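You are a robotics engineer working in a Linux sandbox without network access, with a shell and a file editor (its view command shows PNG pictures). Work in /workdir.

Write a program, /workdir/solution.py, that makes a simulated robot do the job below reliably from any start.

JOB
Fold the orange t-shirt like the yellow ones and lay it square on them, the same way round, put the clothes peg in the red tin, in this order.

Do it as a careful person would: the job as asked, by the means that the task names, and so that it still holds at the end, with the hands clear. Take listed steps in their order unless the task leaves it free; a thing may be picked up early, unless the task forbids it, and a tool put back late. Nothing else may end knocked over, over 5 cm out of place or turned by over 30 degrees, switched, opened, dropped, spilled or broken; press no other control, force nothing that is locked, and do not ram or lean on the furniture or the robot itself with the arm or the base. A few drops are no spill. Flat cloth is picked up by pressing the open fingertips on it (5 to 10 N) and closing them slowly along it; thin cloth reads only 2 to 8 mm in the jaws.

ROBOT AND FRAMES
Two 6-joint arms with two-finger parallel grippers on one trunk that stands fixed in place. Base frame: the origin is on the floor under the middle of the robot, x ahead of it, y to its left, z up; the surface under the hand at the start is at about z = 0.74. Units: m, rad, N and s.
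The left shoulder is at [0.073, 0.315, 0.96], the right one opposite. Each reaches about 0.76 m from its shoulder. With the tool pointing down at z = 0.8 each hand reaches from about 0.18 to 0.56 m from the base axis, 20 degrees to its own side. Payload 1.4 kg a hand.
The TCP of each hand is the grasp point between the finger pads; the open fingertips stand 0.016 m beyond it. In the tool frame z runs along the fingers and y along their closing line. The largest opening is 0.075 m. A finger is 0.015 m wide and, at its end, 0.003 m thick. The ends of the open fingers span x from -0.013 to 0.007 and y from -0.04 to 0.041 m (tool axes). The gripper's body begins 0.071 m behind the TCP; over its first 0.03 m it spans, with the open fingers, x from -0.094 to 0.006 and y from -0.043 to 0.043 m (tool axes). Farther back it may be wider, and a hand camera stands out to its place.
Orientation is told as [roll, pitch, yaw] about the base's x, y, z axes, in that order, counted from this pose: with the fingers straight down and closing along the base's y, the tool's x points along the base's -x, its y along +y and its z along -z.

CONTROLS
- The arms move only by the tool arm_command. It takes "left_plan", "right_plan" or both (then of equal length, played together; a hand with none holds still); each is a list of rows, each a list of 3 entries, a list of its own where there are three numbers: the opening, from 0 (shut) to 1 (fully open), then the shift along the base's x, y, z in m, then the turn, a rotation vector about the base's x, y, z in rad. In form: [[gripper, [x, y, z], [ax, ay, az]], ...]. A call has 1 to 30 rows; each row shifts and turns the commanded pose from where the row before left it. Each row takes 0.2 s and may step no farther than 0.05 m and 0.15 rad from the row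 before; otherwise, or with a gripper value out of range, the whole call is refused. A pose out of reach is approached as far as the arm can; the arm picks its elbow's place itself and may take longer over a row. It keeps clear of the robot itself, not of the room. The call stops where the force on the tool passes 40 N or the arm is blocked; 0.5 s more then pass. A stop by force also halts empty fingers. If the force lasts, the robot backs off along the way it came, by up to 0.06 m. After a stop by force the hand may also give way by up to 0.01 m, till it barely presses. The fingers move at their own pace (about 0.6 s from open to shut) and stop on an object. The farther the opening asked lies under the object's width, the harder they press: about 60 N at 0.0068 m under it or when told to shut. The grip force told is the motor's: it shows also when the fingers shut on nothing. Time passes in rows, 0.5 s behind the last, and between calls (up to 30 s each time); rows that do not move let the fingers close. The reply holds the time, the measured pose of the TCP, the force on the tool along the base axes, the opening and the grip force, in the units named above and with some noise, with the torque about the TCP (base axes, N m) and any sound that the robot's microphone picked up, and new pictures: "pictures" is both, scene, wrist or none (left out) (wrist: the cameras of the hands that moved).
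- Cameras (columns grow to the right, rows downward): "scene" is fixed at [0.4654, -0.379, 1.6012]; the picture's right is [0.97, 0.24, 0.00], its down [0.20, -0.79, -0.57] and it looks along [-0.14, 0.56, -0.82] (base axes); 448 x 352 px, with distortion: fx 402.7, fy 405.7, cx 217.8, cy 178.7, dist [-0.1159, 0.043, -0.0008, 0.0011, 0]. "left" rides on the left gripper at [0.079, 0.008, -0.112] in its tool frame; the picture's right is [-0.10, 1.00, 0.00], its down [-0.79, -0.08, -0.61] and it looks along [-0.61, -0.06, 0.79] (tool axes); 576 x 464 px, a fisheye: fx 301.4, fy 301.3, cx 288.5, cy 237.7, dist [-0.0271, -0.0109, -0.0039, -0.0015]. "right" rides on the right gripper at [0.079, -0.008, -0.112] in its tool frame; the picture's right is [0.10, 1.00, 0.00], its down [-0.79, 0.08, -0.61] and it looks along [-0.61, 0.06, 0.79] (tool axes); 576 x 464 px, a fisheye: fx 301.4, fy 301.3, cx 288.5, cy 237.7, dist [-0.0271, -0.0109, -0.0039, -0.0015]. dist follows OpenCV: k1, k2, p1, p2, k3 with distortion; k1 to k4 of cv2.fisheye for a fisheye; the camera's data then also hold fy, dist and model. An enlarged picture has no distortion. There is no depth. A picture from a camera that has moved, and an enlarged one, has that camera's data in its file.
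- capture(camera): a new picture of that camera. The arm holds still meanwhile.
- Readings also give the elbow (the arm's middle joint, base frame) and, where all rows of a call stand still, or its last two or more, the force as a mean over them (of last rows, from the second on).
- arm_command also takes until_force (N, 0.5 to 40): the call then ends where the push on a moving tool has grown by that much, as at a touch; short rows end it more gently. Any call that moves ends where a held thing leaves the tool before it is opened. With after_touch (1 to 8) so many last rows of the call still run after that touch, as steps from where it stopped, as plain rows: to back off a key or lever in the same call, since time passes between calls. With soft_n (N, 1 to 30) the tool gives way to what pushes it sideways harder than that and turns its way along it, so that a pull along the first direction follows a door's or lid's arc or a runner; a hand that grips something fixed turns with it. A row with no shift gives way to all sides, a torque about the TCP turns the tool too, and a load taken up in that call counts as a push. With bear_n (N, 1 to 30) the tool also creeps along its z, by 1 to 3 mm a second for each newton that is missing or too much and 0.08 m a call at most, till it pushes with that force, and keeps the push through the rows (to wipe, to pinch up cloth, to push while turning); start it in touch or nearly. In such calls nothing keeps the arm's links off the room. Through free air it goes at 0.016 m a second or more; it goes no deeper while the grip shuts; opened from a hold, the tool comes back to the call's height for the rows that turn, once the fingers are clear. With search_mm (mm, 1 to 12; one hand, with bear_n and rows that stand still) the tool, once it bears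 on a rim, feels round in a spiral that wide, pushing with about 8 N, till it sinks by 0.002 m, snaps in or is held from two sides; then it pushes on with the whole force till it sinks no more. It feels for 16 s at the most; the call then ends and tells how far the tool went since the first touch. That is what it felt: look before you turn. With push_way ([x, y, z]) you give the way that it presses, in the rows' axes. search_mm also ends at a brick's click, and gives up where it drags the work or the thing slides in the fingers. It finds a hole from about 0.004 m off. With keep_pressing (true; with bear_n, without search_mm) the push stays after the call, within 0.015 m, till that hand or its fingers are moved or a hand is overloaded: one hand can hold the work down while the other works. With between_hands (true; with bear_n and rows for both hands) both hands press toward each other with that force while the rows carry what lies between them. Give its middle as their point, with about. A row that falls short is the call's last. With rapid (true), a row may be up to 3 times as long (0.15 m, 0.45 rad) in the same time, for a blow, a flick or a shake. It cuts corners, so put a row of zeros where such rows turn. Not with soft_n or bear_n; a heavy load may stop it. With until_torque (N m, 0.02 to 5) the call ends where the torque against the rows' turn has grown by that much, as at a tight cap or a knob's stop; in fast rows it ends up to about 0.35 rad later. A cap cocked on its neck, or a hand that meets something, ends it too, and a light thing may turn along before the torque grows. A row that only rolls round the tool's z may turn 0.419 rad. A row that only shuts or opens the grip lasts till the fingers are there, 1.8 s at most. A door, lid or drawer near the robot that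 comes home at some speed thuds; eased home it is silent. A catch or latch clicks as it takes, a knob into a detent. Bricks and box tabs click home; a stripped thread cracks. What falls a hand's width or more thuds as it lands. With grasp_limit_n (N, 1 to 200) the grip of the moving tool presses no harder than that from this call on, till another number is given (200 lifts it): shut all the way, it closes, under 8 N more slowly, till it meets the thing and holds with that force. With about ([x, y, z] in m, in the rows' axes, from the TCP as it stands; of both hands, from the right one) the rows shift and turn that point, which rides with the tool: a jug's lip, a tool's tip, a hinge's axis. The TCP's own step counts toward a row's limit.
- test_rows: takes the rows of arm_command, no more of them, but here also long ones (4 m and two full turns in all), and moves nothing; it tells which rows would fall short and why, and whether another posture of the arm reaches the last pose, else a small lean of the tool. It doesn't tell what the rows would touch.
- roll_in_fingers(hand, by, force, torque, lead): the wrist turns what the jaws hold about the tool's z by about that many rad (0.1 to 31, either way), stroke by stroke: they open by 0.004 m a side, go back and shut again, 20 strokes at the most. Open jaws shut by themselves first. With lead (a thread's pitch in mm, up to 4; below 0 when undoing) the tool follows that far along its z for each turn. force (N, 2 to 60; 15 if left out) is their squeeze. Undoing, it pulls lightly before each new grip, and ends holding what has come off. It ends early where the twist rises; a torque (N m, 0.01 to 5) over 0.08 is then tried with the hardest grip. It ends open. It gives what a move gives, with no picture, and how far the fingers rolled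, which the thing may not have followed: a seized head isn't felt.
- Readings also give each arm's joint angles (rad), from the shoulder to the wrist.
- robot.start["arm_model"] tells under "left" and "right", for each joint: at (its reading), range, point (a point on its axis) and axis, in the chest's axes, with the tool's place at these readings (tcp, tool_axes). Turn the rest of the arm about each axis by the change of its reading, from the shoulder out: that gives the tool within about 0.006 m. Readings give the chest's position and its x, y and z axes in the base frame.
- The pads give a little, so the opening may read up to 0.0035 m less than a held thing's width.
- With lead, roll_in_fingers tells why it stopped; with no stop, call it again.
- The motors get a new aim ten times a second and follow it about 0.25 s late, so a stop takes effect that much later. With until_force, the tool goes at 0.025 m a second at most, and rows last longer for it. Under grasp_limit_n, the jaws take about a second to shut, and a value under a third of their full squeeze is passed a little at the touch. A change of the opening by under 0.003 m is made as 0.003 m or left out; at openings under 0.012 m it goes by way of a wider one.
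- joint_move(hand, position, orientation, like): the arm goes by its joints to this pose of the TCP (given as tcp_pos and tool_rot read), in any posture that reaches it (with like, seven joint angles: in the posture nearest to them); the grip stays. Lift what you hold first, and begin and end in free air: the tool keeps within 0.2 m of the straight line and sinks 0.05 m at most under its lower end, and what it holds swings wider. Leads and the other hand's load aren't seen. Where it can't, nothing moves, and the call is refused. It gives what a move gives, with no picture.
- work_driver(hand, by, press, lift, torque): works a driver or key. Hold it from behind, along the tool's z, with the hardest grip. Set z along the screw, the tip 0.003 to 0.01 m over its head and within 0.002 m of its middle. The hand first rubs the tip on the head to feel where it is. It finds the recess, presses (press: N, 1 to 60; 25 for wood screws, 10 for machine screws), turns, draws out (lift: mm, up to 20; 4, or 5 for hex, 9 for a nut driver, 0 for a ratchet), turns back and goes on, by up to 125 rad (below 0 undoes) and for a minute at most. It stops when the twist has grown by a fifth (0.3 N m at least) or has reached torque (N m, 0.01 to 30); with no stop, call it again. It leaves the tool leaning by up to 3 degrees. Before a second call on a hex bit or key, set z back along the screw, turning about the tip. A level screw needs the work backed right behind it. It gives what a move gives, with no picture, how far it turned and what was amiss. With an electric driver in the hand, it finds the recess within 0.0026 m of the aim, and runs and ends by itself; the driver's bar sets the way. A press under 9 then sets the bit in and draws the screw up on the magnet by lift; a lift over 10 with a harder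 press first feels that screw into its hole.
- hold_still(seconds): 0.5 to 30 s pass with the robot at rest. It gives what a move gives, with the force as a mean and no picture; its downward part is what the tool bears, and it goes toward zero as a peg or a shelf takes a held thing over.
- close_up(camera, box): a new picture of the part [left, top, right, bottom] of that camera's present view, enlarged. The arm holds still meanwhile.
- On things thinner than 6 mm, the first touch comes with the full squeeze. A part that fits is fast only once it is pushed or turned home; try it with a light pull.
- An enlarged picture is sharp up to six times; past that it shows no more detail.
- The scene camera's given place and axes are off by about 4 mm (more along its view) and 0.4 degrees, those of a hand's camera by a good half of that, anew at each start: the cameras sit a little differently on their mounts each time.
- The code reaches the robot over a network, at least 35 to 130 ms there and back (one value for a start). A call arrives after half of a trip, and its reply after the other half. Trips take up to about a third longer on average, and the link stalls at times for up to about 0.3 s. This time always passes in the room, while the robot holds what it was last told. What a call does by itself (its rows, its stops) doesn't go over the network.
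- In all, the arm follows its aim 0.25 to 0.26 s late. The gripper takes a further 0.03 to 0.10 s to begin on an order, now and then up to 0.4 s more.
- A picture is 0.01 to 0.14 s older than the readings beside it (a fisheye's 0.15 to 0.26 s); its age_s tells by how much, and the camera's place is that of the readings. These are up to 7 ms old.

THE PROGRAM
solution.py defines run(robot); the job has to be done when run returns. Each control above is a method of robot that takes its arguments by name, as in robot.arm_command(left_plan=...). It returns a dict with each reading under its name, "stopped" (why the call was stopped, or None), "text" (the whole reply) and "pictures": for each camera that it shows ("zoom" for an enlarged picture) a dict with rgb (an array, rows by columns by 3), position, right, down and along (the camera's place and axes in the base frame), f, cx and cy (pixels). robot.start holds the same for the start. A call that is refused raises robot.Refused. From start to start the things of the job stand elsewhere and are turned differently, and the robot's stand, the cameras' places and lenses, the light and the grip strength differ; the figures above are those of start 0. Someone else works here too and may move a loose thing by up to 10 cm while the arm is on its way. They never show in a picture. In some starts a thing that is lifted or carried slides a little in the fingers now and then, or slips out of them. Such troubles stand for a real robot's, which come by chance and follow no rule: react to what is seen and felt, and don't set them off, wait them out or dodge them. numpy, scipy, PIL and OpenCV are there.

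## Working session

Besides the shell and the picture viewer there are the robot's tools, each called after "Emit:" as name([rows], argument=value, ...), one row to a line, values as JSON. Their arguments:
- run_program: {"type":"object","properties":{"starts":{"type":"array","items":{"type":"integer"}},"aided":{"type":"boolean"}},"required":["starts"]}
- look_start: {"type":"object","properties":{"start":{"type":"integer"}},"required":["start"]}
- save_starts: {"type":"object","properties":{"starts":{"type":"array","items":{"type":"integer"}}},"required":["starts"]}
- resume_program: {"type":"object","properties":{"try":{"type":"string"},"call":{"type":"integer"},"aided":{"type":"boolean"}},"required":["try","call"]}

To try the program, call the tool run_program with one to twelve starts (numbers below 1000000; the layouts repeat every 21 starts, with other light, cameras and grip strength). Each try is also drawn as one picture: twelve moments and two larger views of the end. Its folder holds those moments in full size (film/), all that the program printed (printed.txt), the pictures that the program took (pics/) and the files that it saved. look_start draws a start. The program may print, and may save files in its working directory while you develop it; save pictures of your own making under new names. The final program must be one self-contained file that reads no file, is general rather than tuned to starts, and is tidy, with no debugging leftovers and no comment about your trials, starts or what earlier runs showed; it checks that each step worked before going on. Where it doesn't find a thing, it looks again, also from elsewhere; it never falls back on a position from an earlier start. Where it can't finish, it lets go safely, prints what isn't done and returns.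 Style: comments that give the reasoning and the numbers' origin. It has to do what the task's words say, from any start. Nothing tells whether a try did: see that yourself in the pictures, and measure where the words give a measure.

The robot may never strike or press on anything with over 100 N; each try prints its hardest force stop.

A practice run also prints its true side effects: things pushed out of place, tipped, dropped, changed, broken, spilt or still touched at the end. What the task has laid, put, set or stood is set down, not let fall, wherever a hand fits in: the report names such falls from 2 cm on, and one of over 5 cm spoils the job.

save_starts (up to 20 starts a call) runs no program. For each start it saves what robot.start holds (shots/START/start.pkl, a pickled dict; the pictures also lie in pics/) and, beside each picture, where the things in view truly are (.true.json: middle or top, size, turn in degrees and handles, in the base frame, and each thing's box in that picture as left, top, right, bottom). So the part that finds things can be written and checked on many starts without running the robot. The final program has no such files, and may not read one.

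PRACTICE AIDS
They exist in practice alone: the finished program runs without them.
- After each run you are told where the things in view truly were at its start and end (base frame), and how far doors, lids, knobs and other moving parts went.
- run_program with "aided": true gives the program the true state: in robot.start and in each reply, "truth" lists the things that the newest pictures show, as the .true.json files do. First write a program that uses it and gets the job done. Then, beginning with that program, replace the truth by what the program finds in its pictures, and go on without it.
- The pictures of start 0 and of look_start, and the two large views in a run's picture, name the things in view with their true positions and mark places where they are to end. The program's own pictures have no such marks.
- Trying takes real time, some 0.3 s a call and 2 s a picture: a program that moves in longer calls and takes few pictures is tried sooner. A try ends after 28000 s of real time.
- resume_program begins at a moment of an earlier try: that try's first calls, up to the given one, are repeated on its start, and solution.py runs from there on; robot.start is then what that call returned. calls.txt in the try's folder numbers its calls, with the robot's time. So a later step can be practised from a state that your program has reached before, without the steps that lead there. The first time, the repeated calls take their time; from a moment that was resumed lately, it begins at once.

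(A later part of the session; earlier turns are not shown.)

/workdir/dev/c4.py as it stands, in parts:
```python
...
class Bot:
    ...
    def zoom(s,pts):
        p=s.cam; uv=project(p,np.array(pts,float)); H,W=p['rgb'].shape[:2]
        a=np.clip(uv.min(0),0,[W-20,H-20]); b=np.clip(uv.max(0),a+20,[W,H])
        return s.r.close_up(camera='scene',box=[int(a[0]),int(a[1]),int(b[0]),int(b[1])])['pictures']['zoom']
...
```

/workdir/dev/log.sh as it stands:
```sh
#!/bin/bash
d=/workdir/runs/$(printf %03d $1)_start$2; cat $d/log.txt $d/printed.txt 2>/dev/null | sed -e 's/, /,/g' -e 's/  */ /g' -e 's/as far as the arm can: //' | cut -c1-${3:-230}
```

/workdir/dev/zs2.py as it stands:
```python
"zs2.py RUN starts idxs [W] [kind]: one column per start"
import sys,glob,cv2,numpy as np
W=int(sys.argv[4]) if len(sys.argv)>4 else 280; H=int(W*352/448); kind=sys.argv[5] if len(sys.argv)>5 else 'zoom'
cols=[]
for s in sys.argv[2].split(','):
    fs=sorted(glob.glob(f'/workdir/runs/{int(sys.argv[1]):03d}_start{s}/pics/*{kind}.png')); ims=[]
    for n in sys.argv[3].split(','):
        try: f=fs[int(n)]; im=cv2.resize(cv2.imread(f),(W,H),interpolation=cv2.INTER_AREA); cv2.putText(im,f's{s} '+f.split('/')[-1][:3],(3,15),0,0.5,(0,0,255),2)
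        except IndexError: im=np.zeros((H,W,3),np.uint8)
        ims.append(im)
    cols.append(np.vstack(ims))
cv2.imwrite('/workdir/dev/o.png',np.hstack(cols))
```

```bash
cd /workdir/dev; python3 zs2.py 17 8,4,3,11,17 -5,-4,-3,-2,-1 300; cp o.png o1.png; ./log.sh 17 8 200
```

```text
{'L': 0.367,'edge': 0.018,'top': 0.065,'turn': 0.1,'over': 0.02,'short': 0.02,'cu': 0.4,'cop': 0.7,'ctop': 0.09,'top4': 1.0,'n4': 8,'land': 0.03}
 4.0 clear l [241,-63,798] r=[0,18,3] Fz=0.0 w=38.1 e=[-2,-1,-2] [0,0,0] 
 4.0 clear r [519,-281,868] r=[0,-34,1] Fz=0.2 w=38.1 e=[-1,-1,-2] [0,1,0] 
 5.0 above l [243,-64,775] r=[0,17,4] Fz=1.4 w=38.1 e=[0,-2,0] [0,0,1] 
 seen l [2.0,0.0] 91 1
 6.1 near l [244,-63,756] r=[0,17,3] Fz=1.2 w=38.1 e=[-1,0,1] [0,0,-1] 
 8.0 jaws l [245,-62,747] r=[0,17,2] Fz=4.4 w=36.9 
 21.3 jaws l [245,-62,746] r=[-1,17,2] Fz=9.5 w=3.1 
 22.4 up l [244,-59,751] r=[0,17,2] Fz=-1.4 w=3.1 e=[-1,2,-9] [1,0,0] 
 24.2 pull l [247,-52,754] r=[-32,17,-12] Fz=-2.9 w=3.1 e=[2,10,-7] [3,-1,1] 
 26.4 above r [609,-35,775] r=[0,-31,26] Fz=1.2 w=38.1 e=[0,6,0] [0,0,0] 
 seen r [-12.0,-1.0] 112 1
 27.7 near r [596,-41,754] r=[0,-31,26] Fz=-1.1 w=38.1 e=[-1,0,-1] [0,0,0] 
 29.6 jaws r [602,-39,754] r=[0,-32,25] Fz=-0.2 w=36.9 
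 31.0 jaws r [605,-37,755] r=[0,-33,25] Fz=1.5 w=36.9 
 32.4 jaws r [609,-35,754] r=[0,-34,25] Fz=1.6 w=36.9 
 38.3 jaws r [622,-29,749] r=[0,-38,25] Fz=8.2 w=1.2 
 39.3 up r [618,-31,753] r=[0,-37,25] Fz=-0.2 w=1.2 e=[-4,-2,-11] [-1,1,0] 
L0 0.368
 45.1 lift l [642,17,1035] r=[44,-37,-85] Fz=-2.0 w=2.8 e=[-6,-1,-5] [0,2,-2] 
 45.1 lift r [660,-342,1098] r=[50,-33,-65] Fz=1.0 w=1.2 e=[-15,-2,-12] [2,1,2] 
 51.1 lay l [345,77,757] r=[0,-1,-83] Fz=-1.0 w=2.8 e=[1,-4,2] [-1,0,0] 
 51.1 lay r [277,-281,748] r=[0,2,-67] Fz=3.6 w=1.2 e=[-3,-1,-7] [1,1,-1] 
 52.6 jaws l [347,76,757] r=[1,-2,-83] Fz=0.2 w=25.7 
 52.6 jaws r [277,-283,746] r=[0,1,-67] Fz=2.2 w=26.4 
 56.4 park l [304,364,956] r=[1,0,0] Fz=-2.1 w=25.7 e=[4,4,6] [1,0,0] 
 56.4 park r [218,-523,927] r=[0,-1,-52] Fz=-1.2 w=26.4 e=[-2,-3,-3] [-1,0,0] 
back F(0.410,0.101,-102.3) [-0.003 0.062] 706 39
near [-0.078 -0.076] far [0.166 0.175] hem [0.019 0.013]
width 0.172
 59.6 go l [550,37,842] r=[-1,-21,-19] Fz=-0.3 w=37.8 e=[1,-4,2] [0,0,0] 
 59.6 go r [551,-248,838] r=[1,-7,-19] Fz=-1.2 w=37.2 e=[3,3,-2] [0,-1,0] 
 60.8 above l [546,41,773] r=[0,-18,-19] Fz=1.3 w=37.8 e=[-3,0,-2] [0,0,0] 
 60.8 above r [545,-251,769] r=[0,-4,-19] Fz=0.4 w=37.2 e=[-4,0,-6] [0,1,0] 
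 seen l [-5.0,-17.0] 61 0
 seen r [-2.0,1.0] 91 5
 62.0 near l [546,23,756] r=[0,-19,-19] Fz=0.4 w=37.8 e=[1,0,1] [0,0,0] 
 62.0 near r [545,-251,756] r=[0,-5,-19] Fz=0.3 w=37.2 e=[-1,0,1] [0,0,0] 
 63.4 jaws l [551,20,752] r=[0,-20,-19] Fz=2.2 w=37.8 
 63.4 jaws r [550,-250,752] r=[0,-6,-19] Fz=1.9 w=37.2 
 64.8 jaws l [554,18,750] r=[0,-21,-19] Fz=3.9 w=37.8 
 64.8 jaws r [551,-250,745] r=[0,-6,-19] Fz=3.8 w=37.2 
 66.2 jaws r [551,-250,744] r=[0,-6,-19] Fz=6.8 w=37.2 
 76.0 jaws l [566,13,749] r=[0,-24,-19] Fz=8.5 w=2.8 
 76.0 jaws r [553,-250,744] r=[1,-6,-19] Fz=8.4 w=3.1 
 77.0 up l [563,15,753] r=[0,-23,-19] Fz=-0.2 w=2.8 e=[-3,3,-12] [0,1,0] 
 77.0 up r [553,-249,752] r=[1,-7,-19] Fz=-0.7 w=3.1 e=[0,0,-6] [0,0,0] 
 82.4 fold l [415,61,757] r=[-1,-23,-19] Fz=2.1 w=2.8 e=[-8,-7,-3] [-1,2,0] 
 82.4 fold r [309,-194,758] r=[1,-1,-20] Fz=1.6 w=3.1 e=[4,4,-2] [1,-1,-1] 
 84.3 jaws l [417,65,756] r=[1,-24,-19] Fz=2.1 w=25.7 
 84.3 jaws r [307,-194,756] r=[1,0,-20] Fz=2.6 w=26.4 
 87.7 park l [299,370,946] r=[2,0,1] Fz=-0.6 w=25.7 e=[-1,10,-4] [2,0,1] 
 87.7 park r [215,-530,929] r=[-1,-1,-51] Fz=-1.3 w=26.4 e=[-5,-10,-1] [-1,1,0] 
STRIP near [-0.076 -0.075] far [0.073 0.043] hem [ 0.022 -0.007] end 0.428
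 89.8 go r [306,-292,838] r=[0,1,-14] Fz=-0.5 w=52.1 e=[-2,1,-2] [0,1,0] 
 91.0 above r [305,-292,780] r=[0,1,-15] Fz=1.5 w=52.1 e=[-3,1,0] [0,1,0] 
 seen r [28.0,26.0] 51 13
 92.3 near r [340,-268,762] r=[0,0,-14] Fz=0.9 w=52.1 e=[3,-1,2] [0,0,0] 
 93.7 jaws r [342,-267,752] r=[0,-1,-15] Fz=2.2 w=52.1 
 95.2 jaws r [342,-267,748] r=[0,0,-15] Fz=6.3 w=52.1 
104.0 jaws r [346,-258,746] r=[2,0,-15] Fz=8.4 w=5.6 
104.8 up r [352,-258,763] r=[3,-2,-15] Fz=-0.9 w=5.3 e=[6,0,2] [0,-1,0] 
111.3 over r [404,69,770] r=[1,-2,-15] Fz=1.7 w=5.3 e=[1,-6,0] [-2,0,-1] 
112.4 jaws r [407,74,772] r=[2,-3,-15] Fz=0.8 w=37.5 
113.8 off r [408,82,827] r=[6,-4,-16] Fz=-1.0 w=37.5 e=[-1,-2,-5] [-1,1,-1] 
117.8 park r [218,-521,933] r=[0,-1,-51] Fz=-1.6 w=37.5 e=[-2,-1,3] [-1,0,0] 
outline F(0.374,-0.003,77.3) [0.189,0.173] fill 0.964
120.3 go l [381,44,834] r=[0,1,-13] Fz=0.2 w=75.0 e=[-4,-1,-6] [0,1,-1] 
121.5 above l [382,45,782] r=[0,1,-13] Fz=1.0 w=75.0 e=[-4,0,-3] [0,1,0] 
122.3 near l [385,46,767] r=[0,0,-12] Fz=1.7 w=75.0 e=[0,1,2] [0,0,0] 
123.7 jaws l [387,45,759] r=[0,0,-12] Fz=3.8 w=75.0 
125.1 jaws l [387,45,756] r=[0,0,-12] Fz=6.0 w=75.0 
128.6 jaws l [388,40,754] r=[-2,0,-12] Fz=5.1 w=41.2 stopped in row 7 (left hand): the held thing left the tool; the commanded pose is now the measured one
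129.6 up l [391,36,785] r=[-2,-1,-12] Fz=-1.6 w=10.9 e=[4,-3,16] [-1,0,0] 
133.3 lift l [360,-48,962] r=[-6,-9,-12] Fz=-1.2 w=10.9 e=[-3,4,-2] [1,0,1] 
136.4 carry l [260,297,967] r=[0,0,-83] Fz=1.5 w=9.9 e=[-2,1,1] [0,0,3] 
137.2 carry+ l [261,297,965] r=[-1,0,-87] Fz=2.0 w=9.6 e=[-1,1,-1] [0,1,-1] 
141.7 lay l [377,291,813] r=[0,0,-87] Fz=0.1 w=9.6 e=[1,-1,1] [0,0,-1] 
152.4 jaws l [385,291,814] r=[1,0,-88] Fz=0.9 w=37.8 
154.4 off l [404,290,915] r=[2,0,-90] Fz=-1.4 w=37.8 e=[4,0,1] [0,-1,-2] 
156.6 away l [270,15,990] r=[1,-7,-70] Fz=-2.6 w=37.8 e=[0,-5,0] [-1,0,-1] 
outline F(0.325,0.285,-0.9) [0.206,0.15] fill 0.916
FINAL [-0.022 -0.009] 1 [0.206 0.15 ]
```

View /workdir/dev/o1.png

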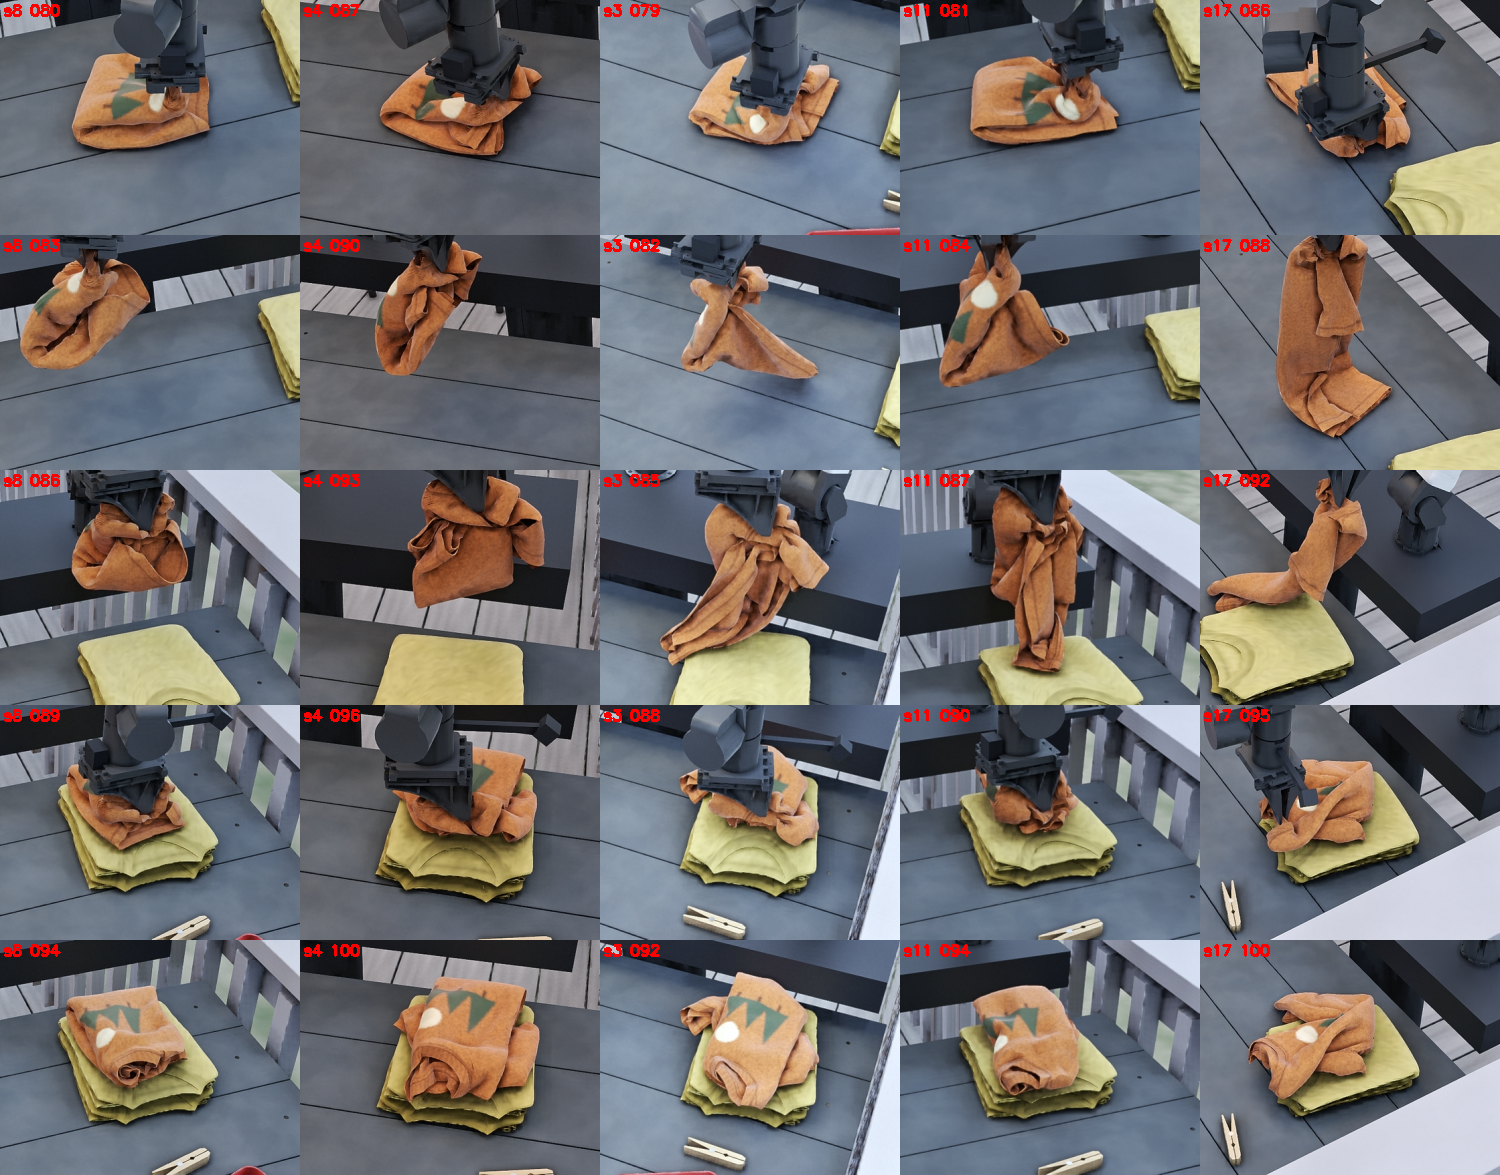

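View /workdir/start0/pics/000_scene.png

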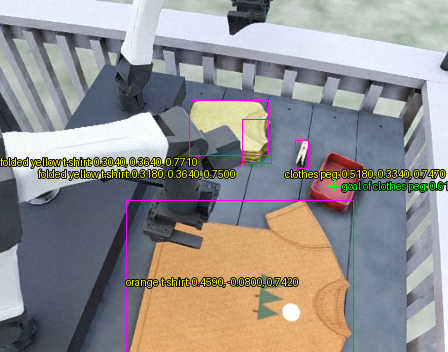

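```bash
cd /workdir/dev; nproc; ls ../runs/017_start13/pics | grep png | tr '\n' ' '; python3 zs2.py 17 6,13,1 -9,-8,-7,-6 480; cp o.png o1.png
```

```text
2
000_left.png 000_right.png 000_scene.png 004_left.png 009_left.png 014_zoom.png 017_right.png 023_right.png 034_zoom.png 037_left.png 038_right.png 045_left.png 046_right.png 055_zoom.png 059_left.png 060_right.png 066_left.png 067_right.png 072_zoom.png 078_zoom.png 085_left.png 089_zoom.png 091_zoom.png 095_zoom.png 097_zoom.png 102_zoom.png 
```

View /workdir/dev/o1.png

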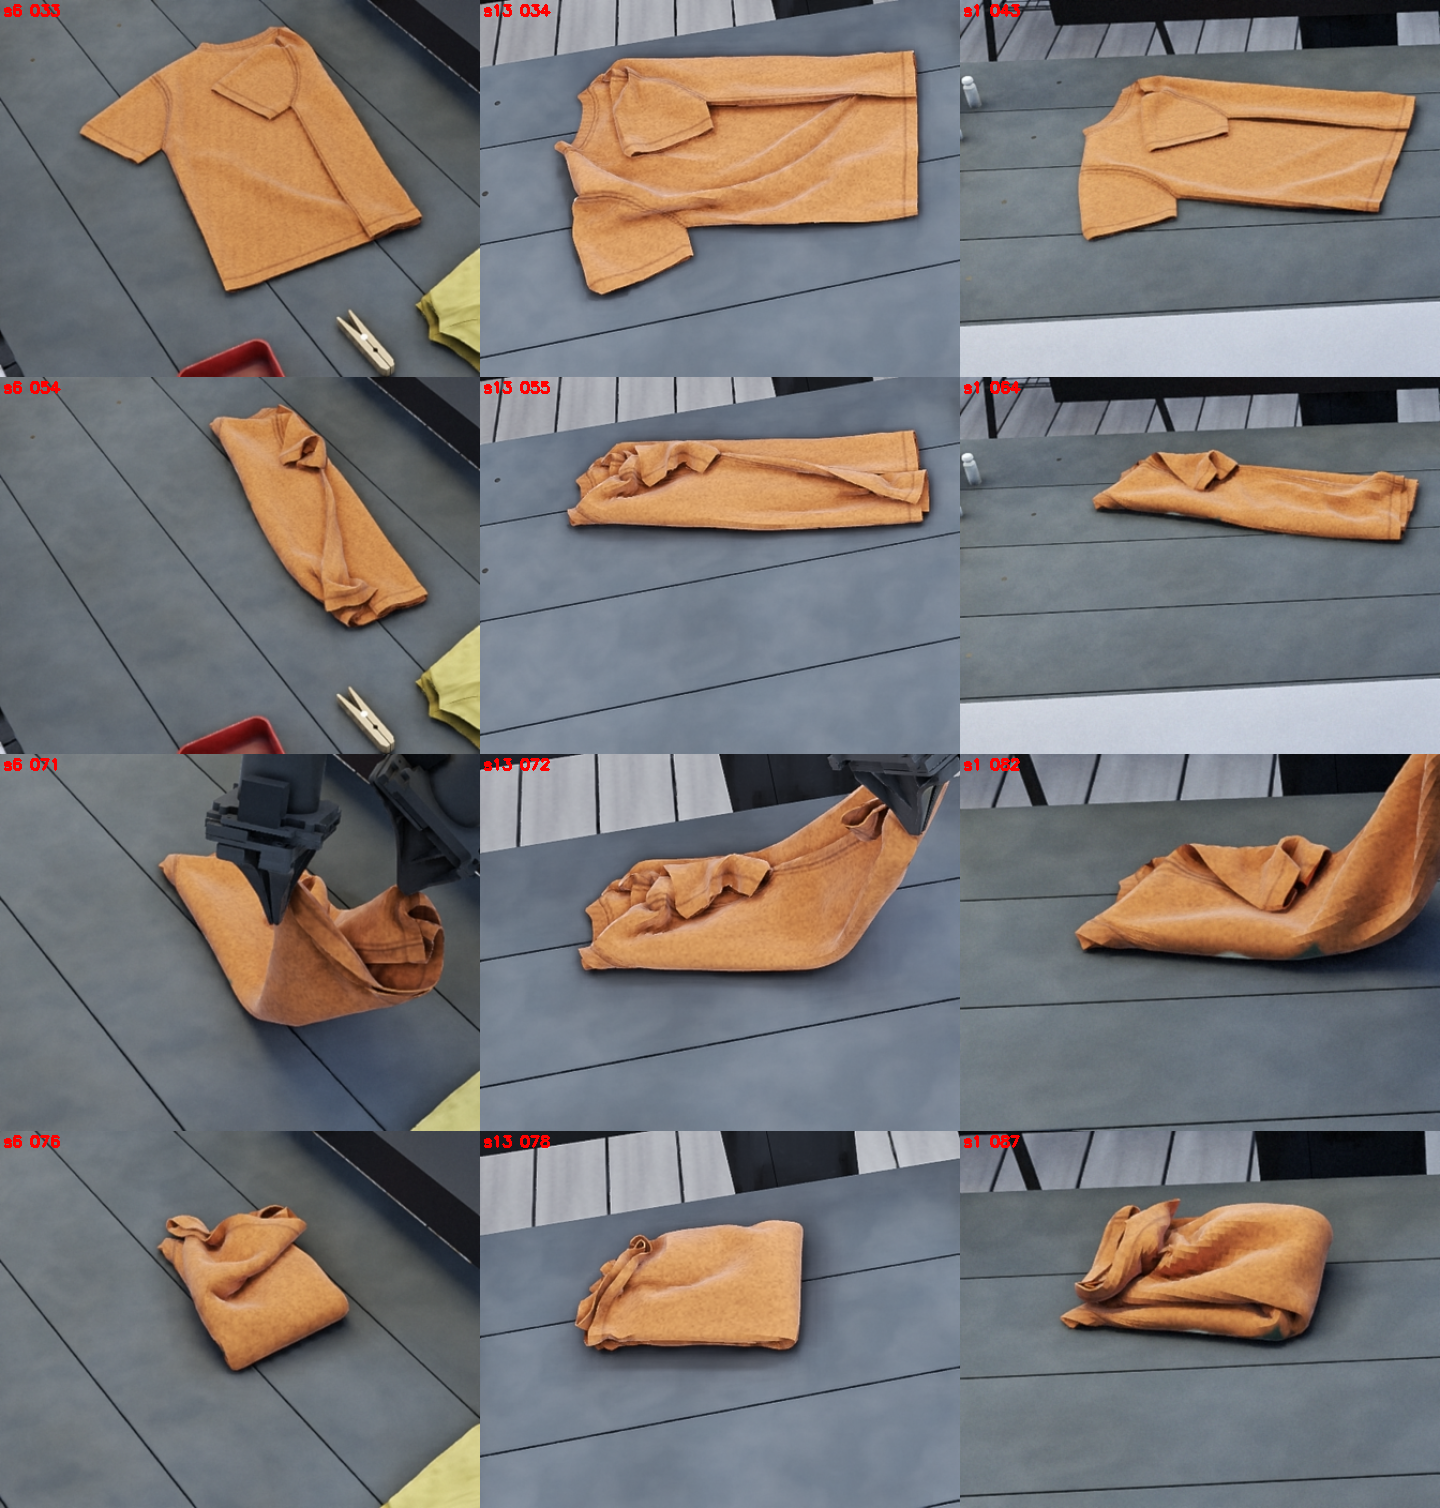

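```bash
cd /workdir/dev; ls ../runs | tr '\n' ' '; cat s1.py | head -80; cat s2.py
```

```text
003_start4 004_start4 005_start4 006_start4 007_start4 008_start4 009_start4 010_start1 010_start16 010_start4 011_start1 011_start13 011_start16 011_start2 011_start4 011_start7 012_start1 012_start11 012_start13 012_start17 012_start19 012_start4 012_start6 012_start7 012_start8 012_start9 013_start1 013_start11 013_start13 013_start3 013_start4 013_start8 014_start1 014_start11 014_start13 014_start4 014_start6 014_start8 015_start1 015_start11 015_start13 015_start4 015_start6 016_start1 016_start10 016_start11 016_start13 016_start17 016_start19 016_start2 016_start3 016_start4 016_start6 016_start8 016_start9 017_start1 017_start10 017_start11 017_start13 017_start17 017_start19 017_start2 017_start3 017_start4 017_start6 017_start8 017_start9 def stage1(b,robot):
    o,u,v,a=frame([t for t in robot.start['truth'] if t['name'].startswith('orange')][0])
    Ph=o+0.02*u+0.0945*v; Ps=o+0.415*u+0.0945*v; B=BASE['right']
    d=0
    while flat(Ps-d*u-B)>0.62 and (Ph-d*u)[0]>0.21: d+=0.005
    b.grip['left']=0.4; b.grip['right']=0.4
    b.move('clear',speed=0.24,left=[(np.array([0.3,0.25,0.95]),tool(0)),(Ph+0.06*UP,tool(a,-0.3))],right=[(np.array([0.38,-0.2,0.93]),tool(0,0.3)),(np.array([0.52,-0.28,0.87]),tool(0,0.6))])
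    b.pinch(op=0.4,left=(Ph,tool(a,-0.3)))
    b.move('pull',speed=0.1,left=(Ph-d*u+0.02*UP,tool(a-0.3,-0.3,-0.6)))
    t=things(robot,'orange')[0]
    c=np.array(t['own_corners']); v2=c[3]-c[2]; v2[2]=0; v2/=np.linalg.norm(v2); u2=np.cross(v2,UP); a2=bearing(u2)
    Ps=np.array(t['neck'])-0.024*u2+0.0945*v2; az=bearing(Ps-B)
    b.pinch(op=0.4,right=(Ps,tool((a2+az)/2,D(35))))
    at=D(-20); ut=unit(at); vt=np.cross(UP,ut); H=np.array([0.296,0.085,TABLE]); L=0.388
    def line(P,ang,pl=0.,pr=0.,rl=0.,dz=0.): return (P,tool(ang,pl,rl)),(P+L*unit(ang)+dz*UP,tool(ang+0.3,pr))
    def both(tag,ls,**k): b.move(tag,left=[l[0] for l in ls],right=[l[1] for l in ls],**k)
    P0=b.tip('left'); d=b.tip('right')-P0; a0=bearing(d); print('L0',np.linalg.norm(d)); P0[2]=TABLE
    S=H+0.02*vt+0.36*UP
    both('lift',[line(P0+0.09*UP+[0,0.02,0],a0-0.08,-0.2,D(35),-0.6)]+[line(P0+(S-P0)*[k*k,k,0]+(0.1+0.26*min(1,k*1.6))*UP,a0+(at-a0)*k,0.3*k,D(35),-0.6*(1-k),0.045*k) for k in (0.25,0.5,0.75,1)],speed=0.15)
    both('leg1',[line(H-0.06*vt+0.31*UP,at,0.2,0.3,dz=0.005)],speed=0.1)
    both('leg1',[line(H-0.16*vt+0.235*UP,at,0.2,0.3,-0.3,dz=0.01)],speed=0.1)
    both('leg1',[line(H-0.225*vt+0.18*UP,at,0.1,0.3,-0.45,dz=0.012)],speed=0.1)
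    Z=[H+i*ut+j*vt+k*UP for i in(-0.04,0.45) for j in(-0.24,0.03) for k in(0,0.05)]
    both('leg2',[line(H-0.125*vt+0.12*UP,at,0.,0.3,-0.2,dz=0.01)],speed=0.1)
    both('leg2',[line(H+0.012*UP,at,0.,0.3)],speed=0.1)
    b.jaws({h:[0.35] for h in SIDES})
    b.move('up',left=[(b.tip('left')+0.06*UP+0.01*vt,tool(at)),(np.array([0.33,0.2,0.88]),tool(0))],right=[(b.tip('right')+0.06*UP+0.01*vt,b.R('right')),(np.array([0.36,-0.3,0.88]),tool(0.6))])
    return H,at,b.zoom(Z)
def stand(h,P,yaw,spare=0.02):
    az=bearing(P-BASE[h]); best=None
    for k in np.arange(0,1.01,0.1):
        y=yaw+k*((az-yaw+np.pi)%(2*np.pi)-np.pi)
        for p in np.arange(0,1.3,0.03):
            if strain(h,P,tool(y,p),spare)<=0:
                c=p+0.5*abs(y-yaw)
                if best is None or c<best[0]: best=(c,tool(y,p))
                break
    return best[1] if best else tool(az,1.2)
def both(b,tag,ls,**k): return b.move(tag,left=[l[0] for l in ls],right=[l[1] for l in ls],**k)
PARK={'left':(np.array([0.3,0.36,0.95]),tool(0)),'right':(np.array([0.22,-0.52,0.93]),tool(-0.9))}
def park(b,hs=SIDES,d=0*UP):
    b.move('park',speed=0.22,**{h:[(b.tip(h)+0.04*UP+d,b.R(h)),(np.r_[(b.tip(h)+d)[:2],0.88],b.R(h)),PARK[h]] for h in hs})
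def op1(b,robot):
    o,u,v,a=frame([t for t in robot.start['truth'] if t['name'].startswith('orange')][0])
    Ph=o+0.02*u+0.0945*v; Ps=o+0.415*u+0.0945*v; B=BASE['right']
    d=0
    while flat(Ps-d*u-B)>0.62 and (Ph-d*u)[0]>0.21: d+=0.005
    b.grip['left']=0.4; b.grip['right']=0.4
    b.move('clear',speed=0.24,left=[(np.array([0.3,0.25,0.95]),tool(0)),(Ph+0.06*UP,tool(a,-0.3))],right=[(np.array([0.38,-0.2,0.93]),tool(0,0.3)),(np.array([0.52,-0.28,0.87]),tool(0,0.6))])
    b.pinch(op=0.4,left=(Ph,tool(a,-0.3)))
    b.move('pull',speed=0.1,left=(Ph-d*u+0.02*UP,tool(a-0.3,-0.3,-0.6)))
    t=things(robot,'orange')[0]
    c=np.array(t['own_corners']); v2=c[3]-c[2]; v2[2]=0; v2/=np.linalg.norm(v2); u2=np.cross(v2,UP); a2=bearing(u2)
    Ps=np.array(t['neck'])-0.024*u2+0.0945*v2; az=bearing(Ps-B)
    b.pinch(op=0.4,right=(Ps,tool(az,D(35))))
    at=D(-100); u=unit(at); v=np.cross(UP,u); O=np.array([0.25,-0.29,TABLE])-0.41*u; L=0.388
    P0=b.tip('left'); d=b.tip('right')-P0; a0=bearing(d); print('L0',np.linalg.norm(d)); M0=P0+d/2; M0[2]=TABLE
    def line(M,ang,k,dz=0.):
        e=unit(ang)*np.sqrt(L*L-dz*dz)/2+dz/2*UP
        return (M-e,tool(ang+0.3*k,-0.2*(1-k),-0.6*(1-k))),(M+e,tool(ang+0.3+0.3*k,D(35)*(1-k)))
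    Me=O+0.215*u; M1=Me+0.35*v
    both(b,'lift',[line(M0+0.09*UP+[0,0.02,0],a0-0.08,0)]+[line(M0+(M1-M0)*k*k+(0.1+0.245*min(1,k*1.6))*UP,a0+(at+0.15-a0)*k,k,0.06*k) for k in (0.2,0.4,0.6,0.8,1)],speed=0.15)
    Z=[O+i*u+j*v for i in(-0.04,0.47) for j in(-0.03,0.38)]
    both(b,'lay',[line(Me+0.23*v+0.25*UP,at+0.1,1,0.04),line(Me+0.1*v+0.125*UP,at+0.03,1,0.02),line(Me+0.012*UP,at,1)],speed=0.1,tol=0.01)
    S={h:b.tip(h) for h in SIDES}
    b.jaws({h:[0.35] for h in SIDES})
    park(b,d=-0.01*v); b.zoom(Z)
    u=S['right']-S['left']; u[2]=0; u/=np.linalg.norm(u); O=S['left']-0.02*u; O[2]=TABLE
    return O,bearing(u),Z
def op2(b,robot,O,a,Z):
    u=unit(a); v=np.cross(UP,u); c=np.array(things(robot,'orange')[0]['own_corners']); print('corners',[[round((p-O)@u,3),round((p-O)@v,3)] for p in c])
    Pl=c[1]+0.02*u-0.016*v; Pr=c[2]-0.008*u-0.022*v; Pl[2]=Pr[2]=TABLE
    Rs={'left':stand('left',Pl,a+1.2),'right':stand('right',Pr,a+1.2)}
    b.grip={h:0.4 for h in SIDES}
    both(b,'go',[((Pl+0.1*UP,Rs['left']),(Pr+0.1*UP,Rs['right']))],speed=0.22)
    at=b.pinch(op=0.4,left=(Pl,Rs['left']),right=(Pr,Rs['right']))
    way={}
    for h,P,top in (('left',Pl,0.05),('right',Pr,0.085)):
        w=(P-O)@v; w1=0.385-w
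        way[h]=[(P+(w1-w)*(1-np.cos(t))/2*v+(0.018+(top-0.018)*np.sin(t))*UP,rot(u*0.4*t/np.pi)@Rs[h]) for t in np.pi*np.array([.35,.5,.65,.8,1])]
    b.move('fold',speed=0.1,tol=0.008,**way)
    b.jaws({h:[0.35] for h in SIDES})
    park(b,d=-0.01*v); b.zoom(Z)
    t=things(robot,'orange')[0]; print('corners',[[round((p-O)@u,3),round((p-O)@v,3)] for p in np.array(t['own_corners']+[t['neck']])],t['top_z'])
def slide(b,start,pivot,to,ang,n=5,op=0.):
    for h in start: b.grip[h]=op
    b.move('above',speed=0.22,**{h:[(P+0.1*UP,R),(P+0.03*UP,R)] for h,(P,R) in start.items()})
    press=dict(bear_n=n,push_way=[0,0,-1]); b.jaws({h:[op]*6 for h in start},**press)
    way={h:[(pivot+(to-pivot)*k+rot(UP*ang*k)@(b.tip(h)-pivot),rot(UP*ang*k)@b.R(h)) for k in np.linspace(0,1,7)[1:]] for h in start}
    b.move('slide',speed=0.1,turn=0.6,kw=press,**way)
def outline(b,G,C,a,r=0.2,z=0.012):
    pic=b.near(C,r); X,U,V=patch(C+z*UP,a,(-r,r),(-r,r)); c,seen=sample(pic,X); m=biggest(orange(c,G)&seen)
    P=np.stack([U[m],V[m]],1); ts=np.arange(-0.5,0.5,0.01)
    def ext(t): q=P@np.array([[np.cos(t),-np.sin(t)],[np.sin(t),np.cos(t)]]); return np.percentile(q,[1,99],axis=0)
    t=ts[np.argmin([np.prod(np.diff(ext(t),axis=0)) for t in ts])]; e=ext(t); u=unit(a+t); v=np.cross(UP,u); size=(e[1]-e[0])/0.98
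    C=C+e[:,0].mean()*u+e[:,1].mean()*v; print('outline',C.round(3).tolist(),round(np.degrees(a+t)),size.round(3).tolist(),'fill',round(m.sum()*4e-6/np.prod(size),3))
    return C,a+t,size
```

```bash
cd /workdir/dev; for r in 013_start1 014_start1 015_start1 015_start4; do echo $r; ls ../runs/$r/pics | grep png | tr '\n' ' '; echo; done; python3 zs2.py 14 1,4,6,13 -4,-3,-2,-1 340; cp o.png o1.png
```

```text
013_start1
000_left.png 000_right.png 000_scene.png 011_scene.png 027_zoom.png 028_scene.png 043_zoom.png 044_scene.png 045_zoom.png 052_zoom.png 053_scene.png 088_zoom.png 094_zoom.png 095_scene.png 101_zoom.png 108_zoom.png 111_zoom.png 113_zoom.png 117_zoom.png 120_zoom.png 125_zoom.png 126_scene.png 
014_start1
000_left.png 000_right.png 000_scene.png 005_left.png 014_left.png 023_left.png 032_left.png 042_right.png 052_right.png 061_right.png 070_right.png 
015_start1
000_left.png 000_right.png 000_scene.png 
015_start4
000_left.png 000_right.png 000_scene.png 
```

View /workdir/dev/o1.png

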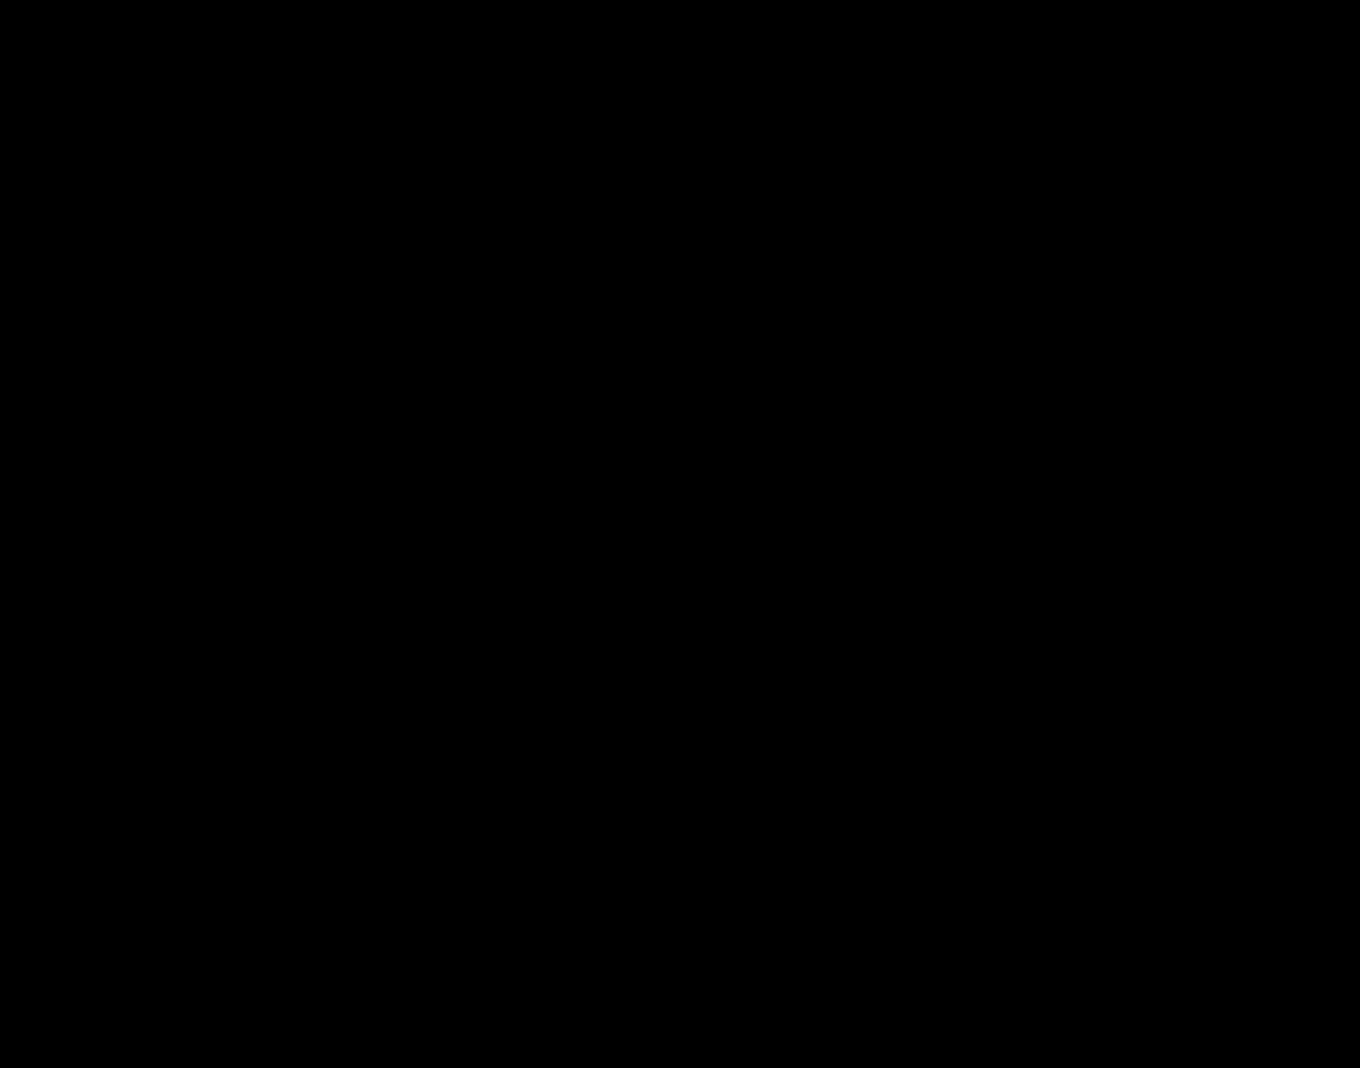

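```bash
cd /workdir/dev; for r in ../runs/00[5-9]_start4 ../runs/01[0-3]_start4; do echo $r $(ls $r/pics | grep zoom.png | cut -c1-3); done; grep -l "stage3\|stage2" e*.py; python3 zs2.py 13 1,4,8,11 -8,-7,-5,-1 300; cp o.png o1.png
```

```text
../runs/005_start4 007 010 018 020 024 026 028 032
../runs/006_start4
../runs/007_start4 009 017 019 023 025 027 031
../runs/008_start4 041 044 047 049 051 054
../runs/009_start4 042 044 046
../runs/010_start4 026 030 032 036
../runs/011_start4 023 029 039 043 046 051
../runs/012_start4 032 045 047 054
../runs/013_start4 029 048 050 062 069 076 083 086 088 092 095 100
```

View /workdir/dev/o1.png

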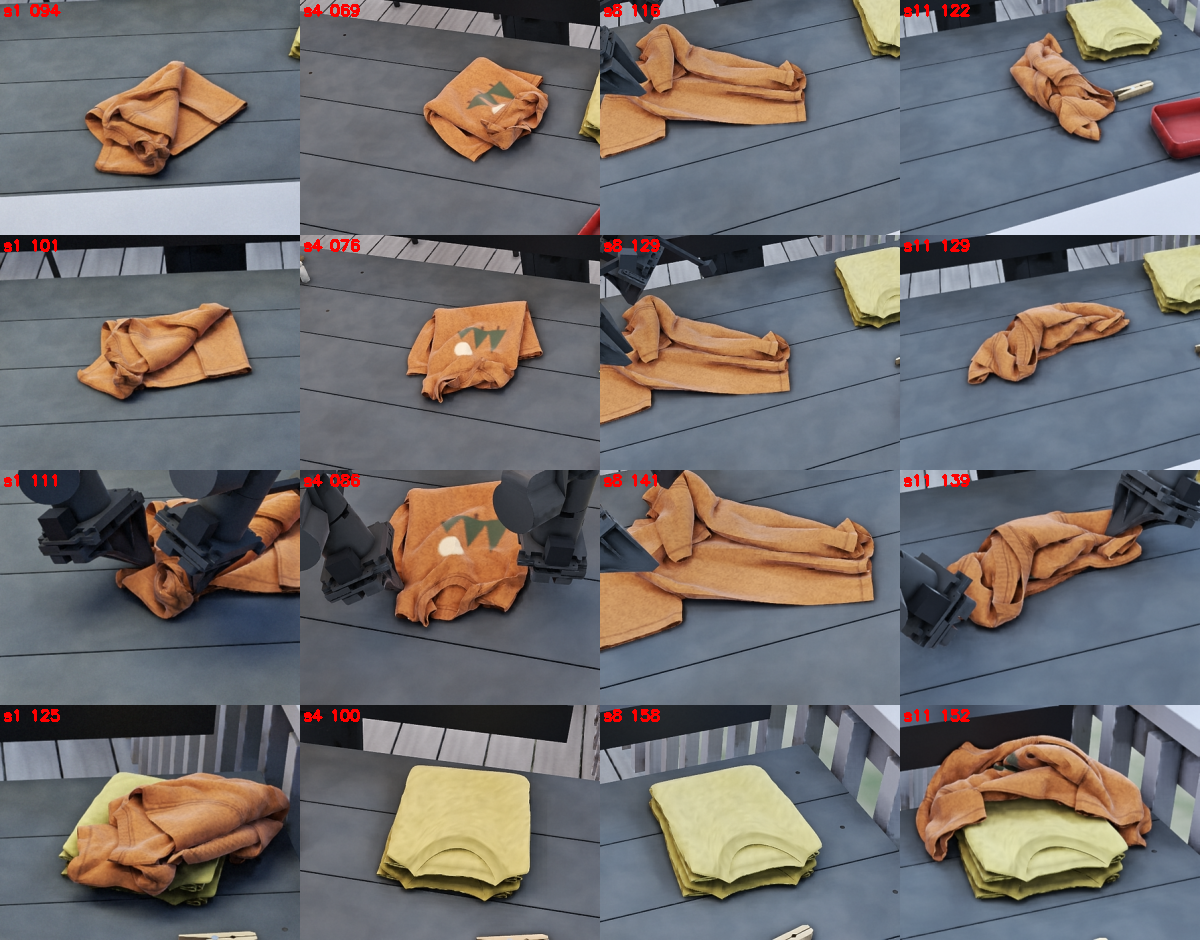

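```bash
cd /workdir/dev; python3 - <<'E'
import cv2,glob,numpy as np
fs=sorted(glob.glob('../runs/007_start4/pics/*zoom.png'))[-2:]+sorted(glob.glob('../runs/008_start4/pics/*zoom.png'))+sorted(glob.glob('../runs/009_start4/pics/*zoom.png'))
ims=[]
for f in fs:
    im=cv2.resize(cv2.imread(f),(320,251),interpolation=cv2.INTER_AREA); cv2.putText(im,f[8:11]+' '+f[-12:-9],(3,15),0,0.5,(0,0,255),2); ims.append(im)
while len(ims)%4: ims.append(0*ims[0])
cv2.imwrite('o1.png',np.vstack([np.hstack(ims[i:i+4]) for i in range(0,len(ims),4)]))
E
```

```text
(no output)
```

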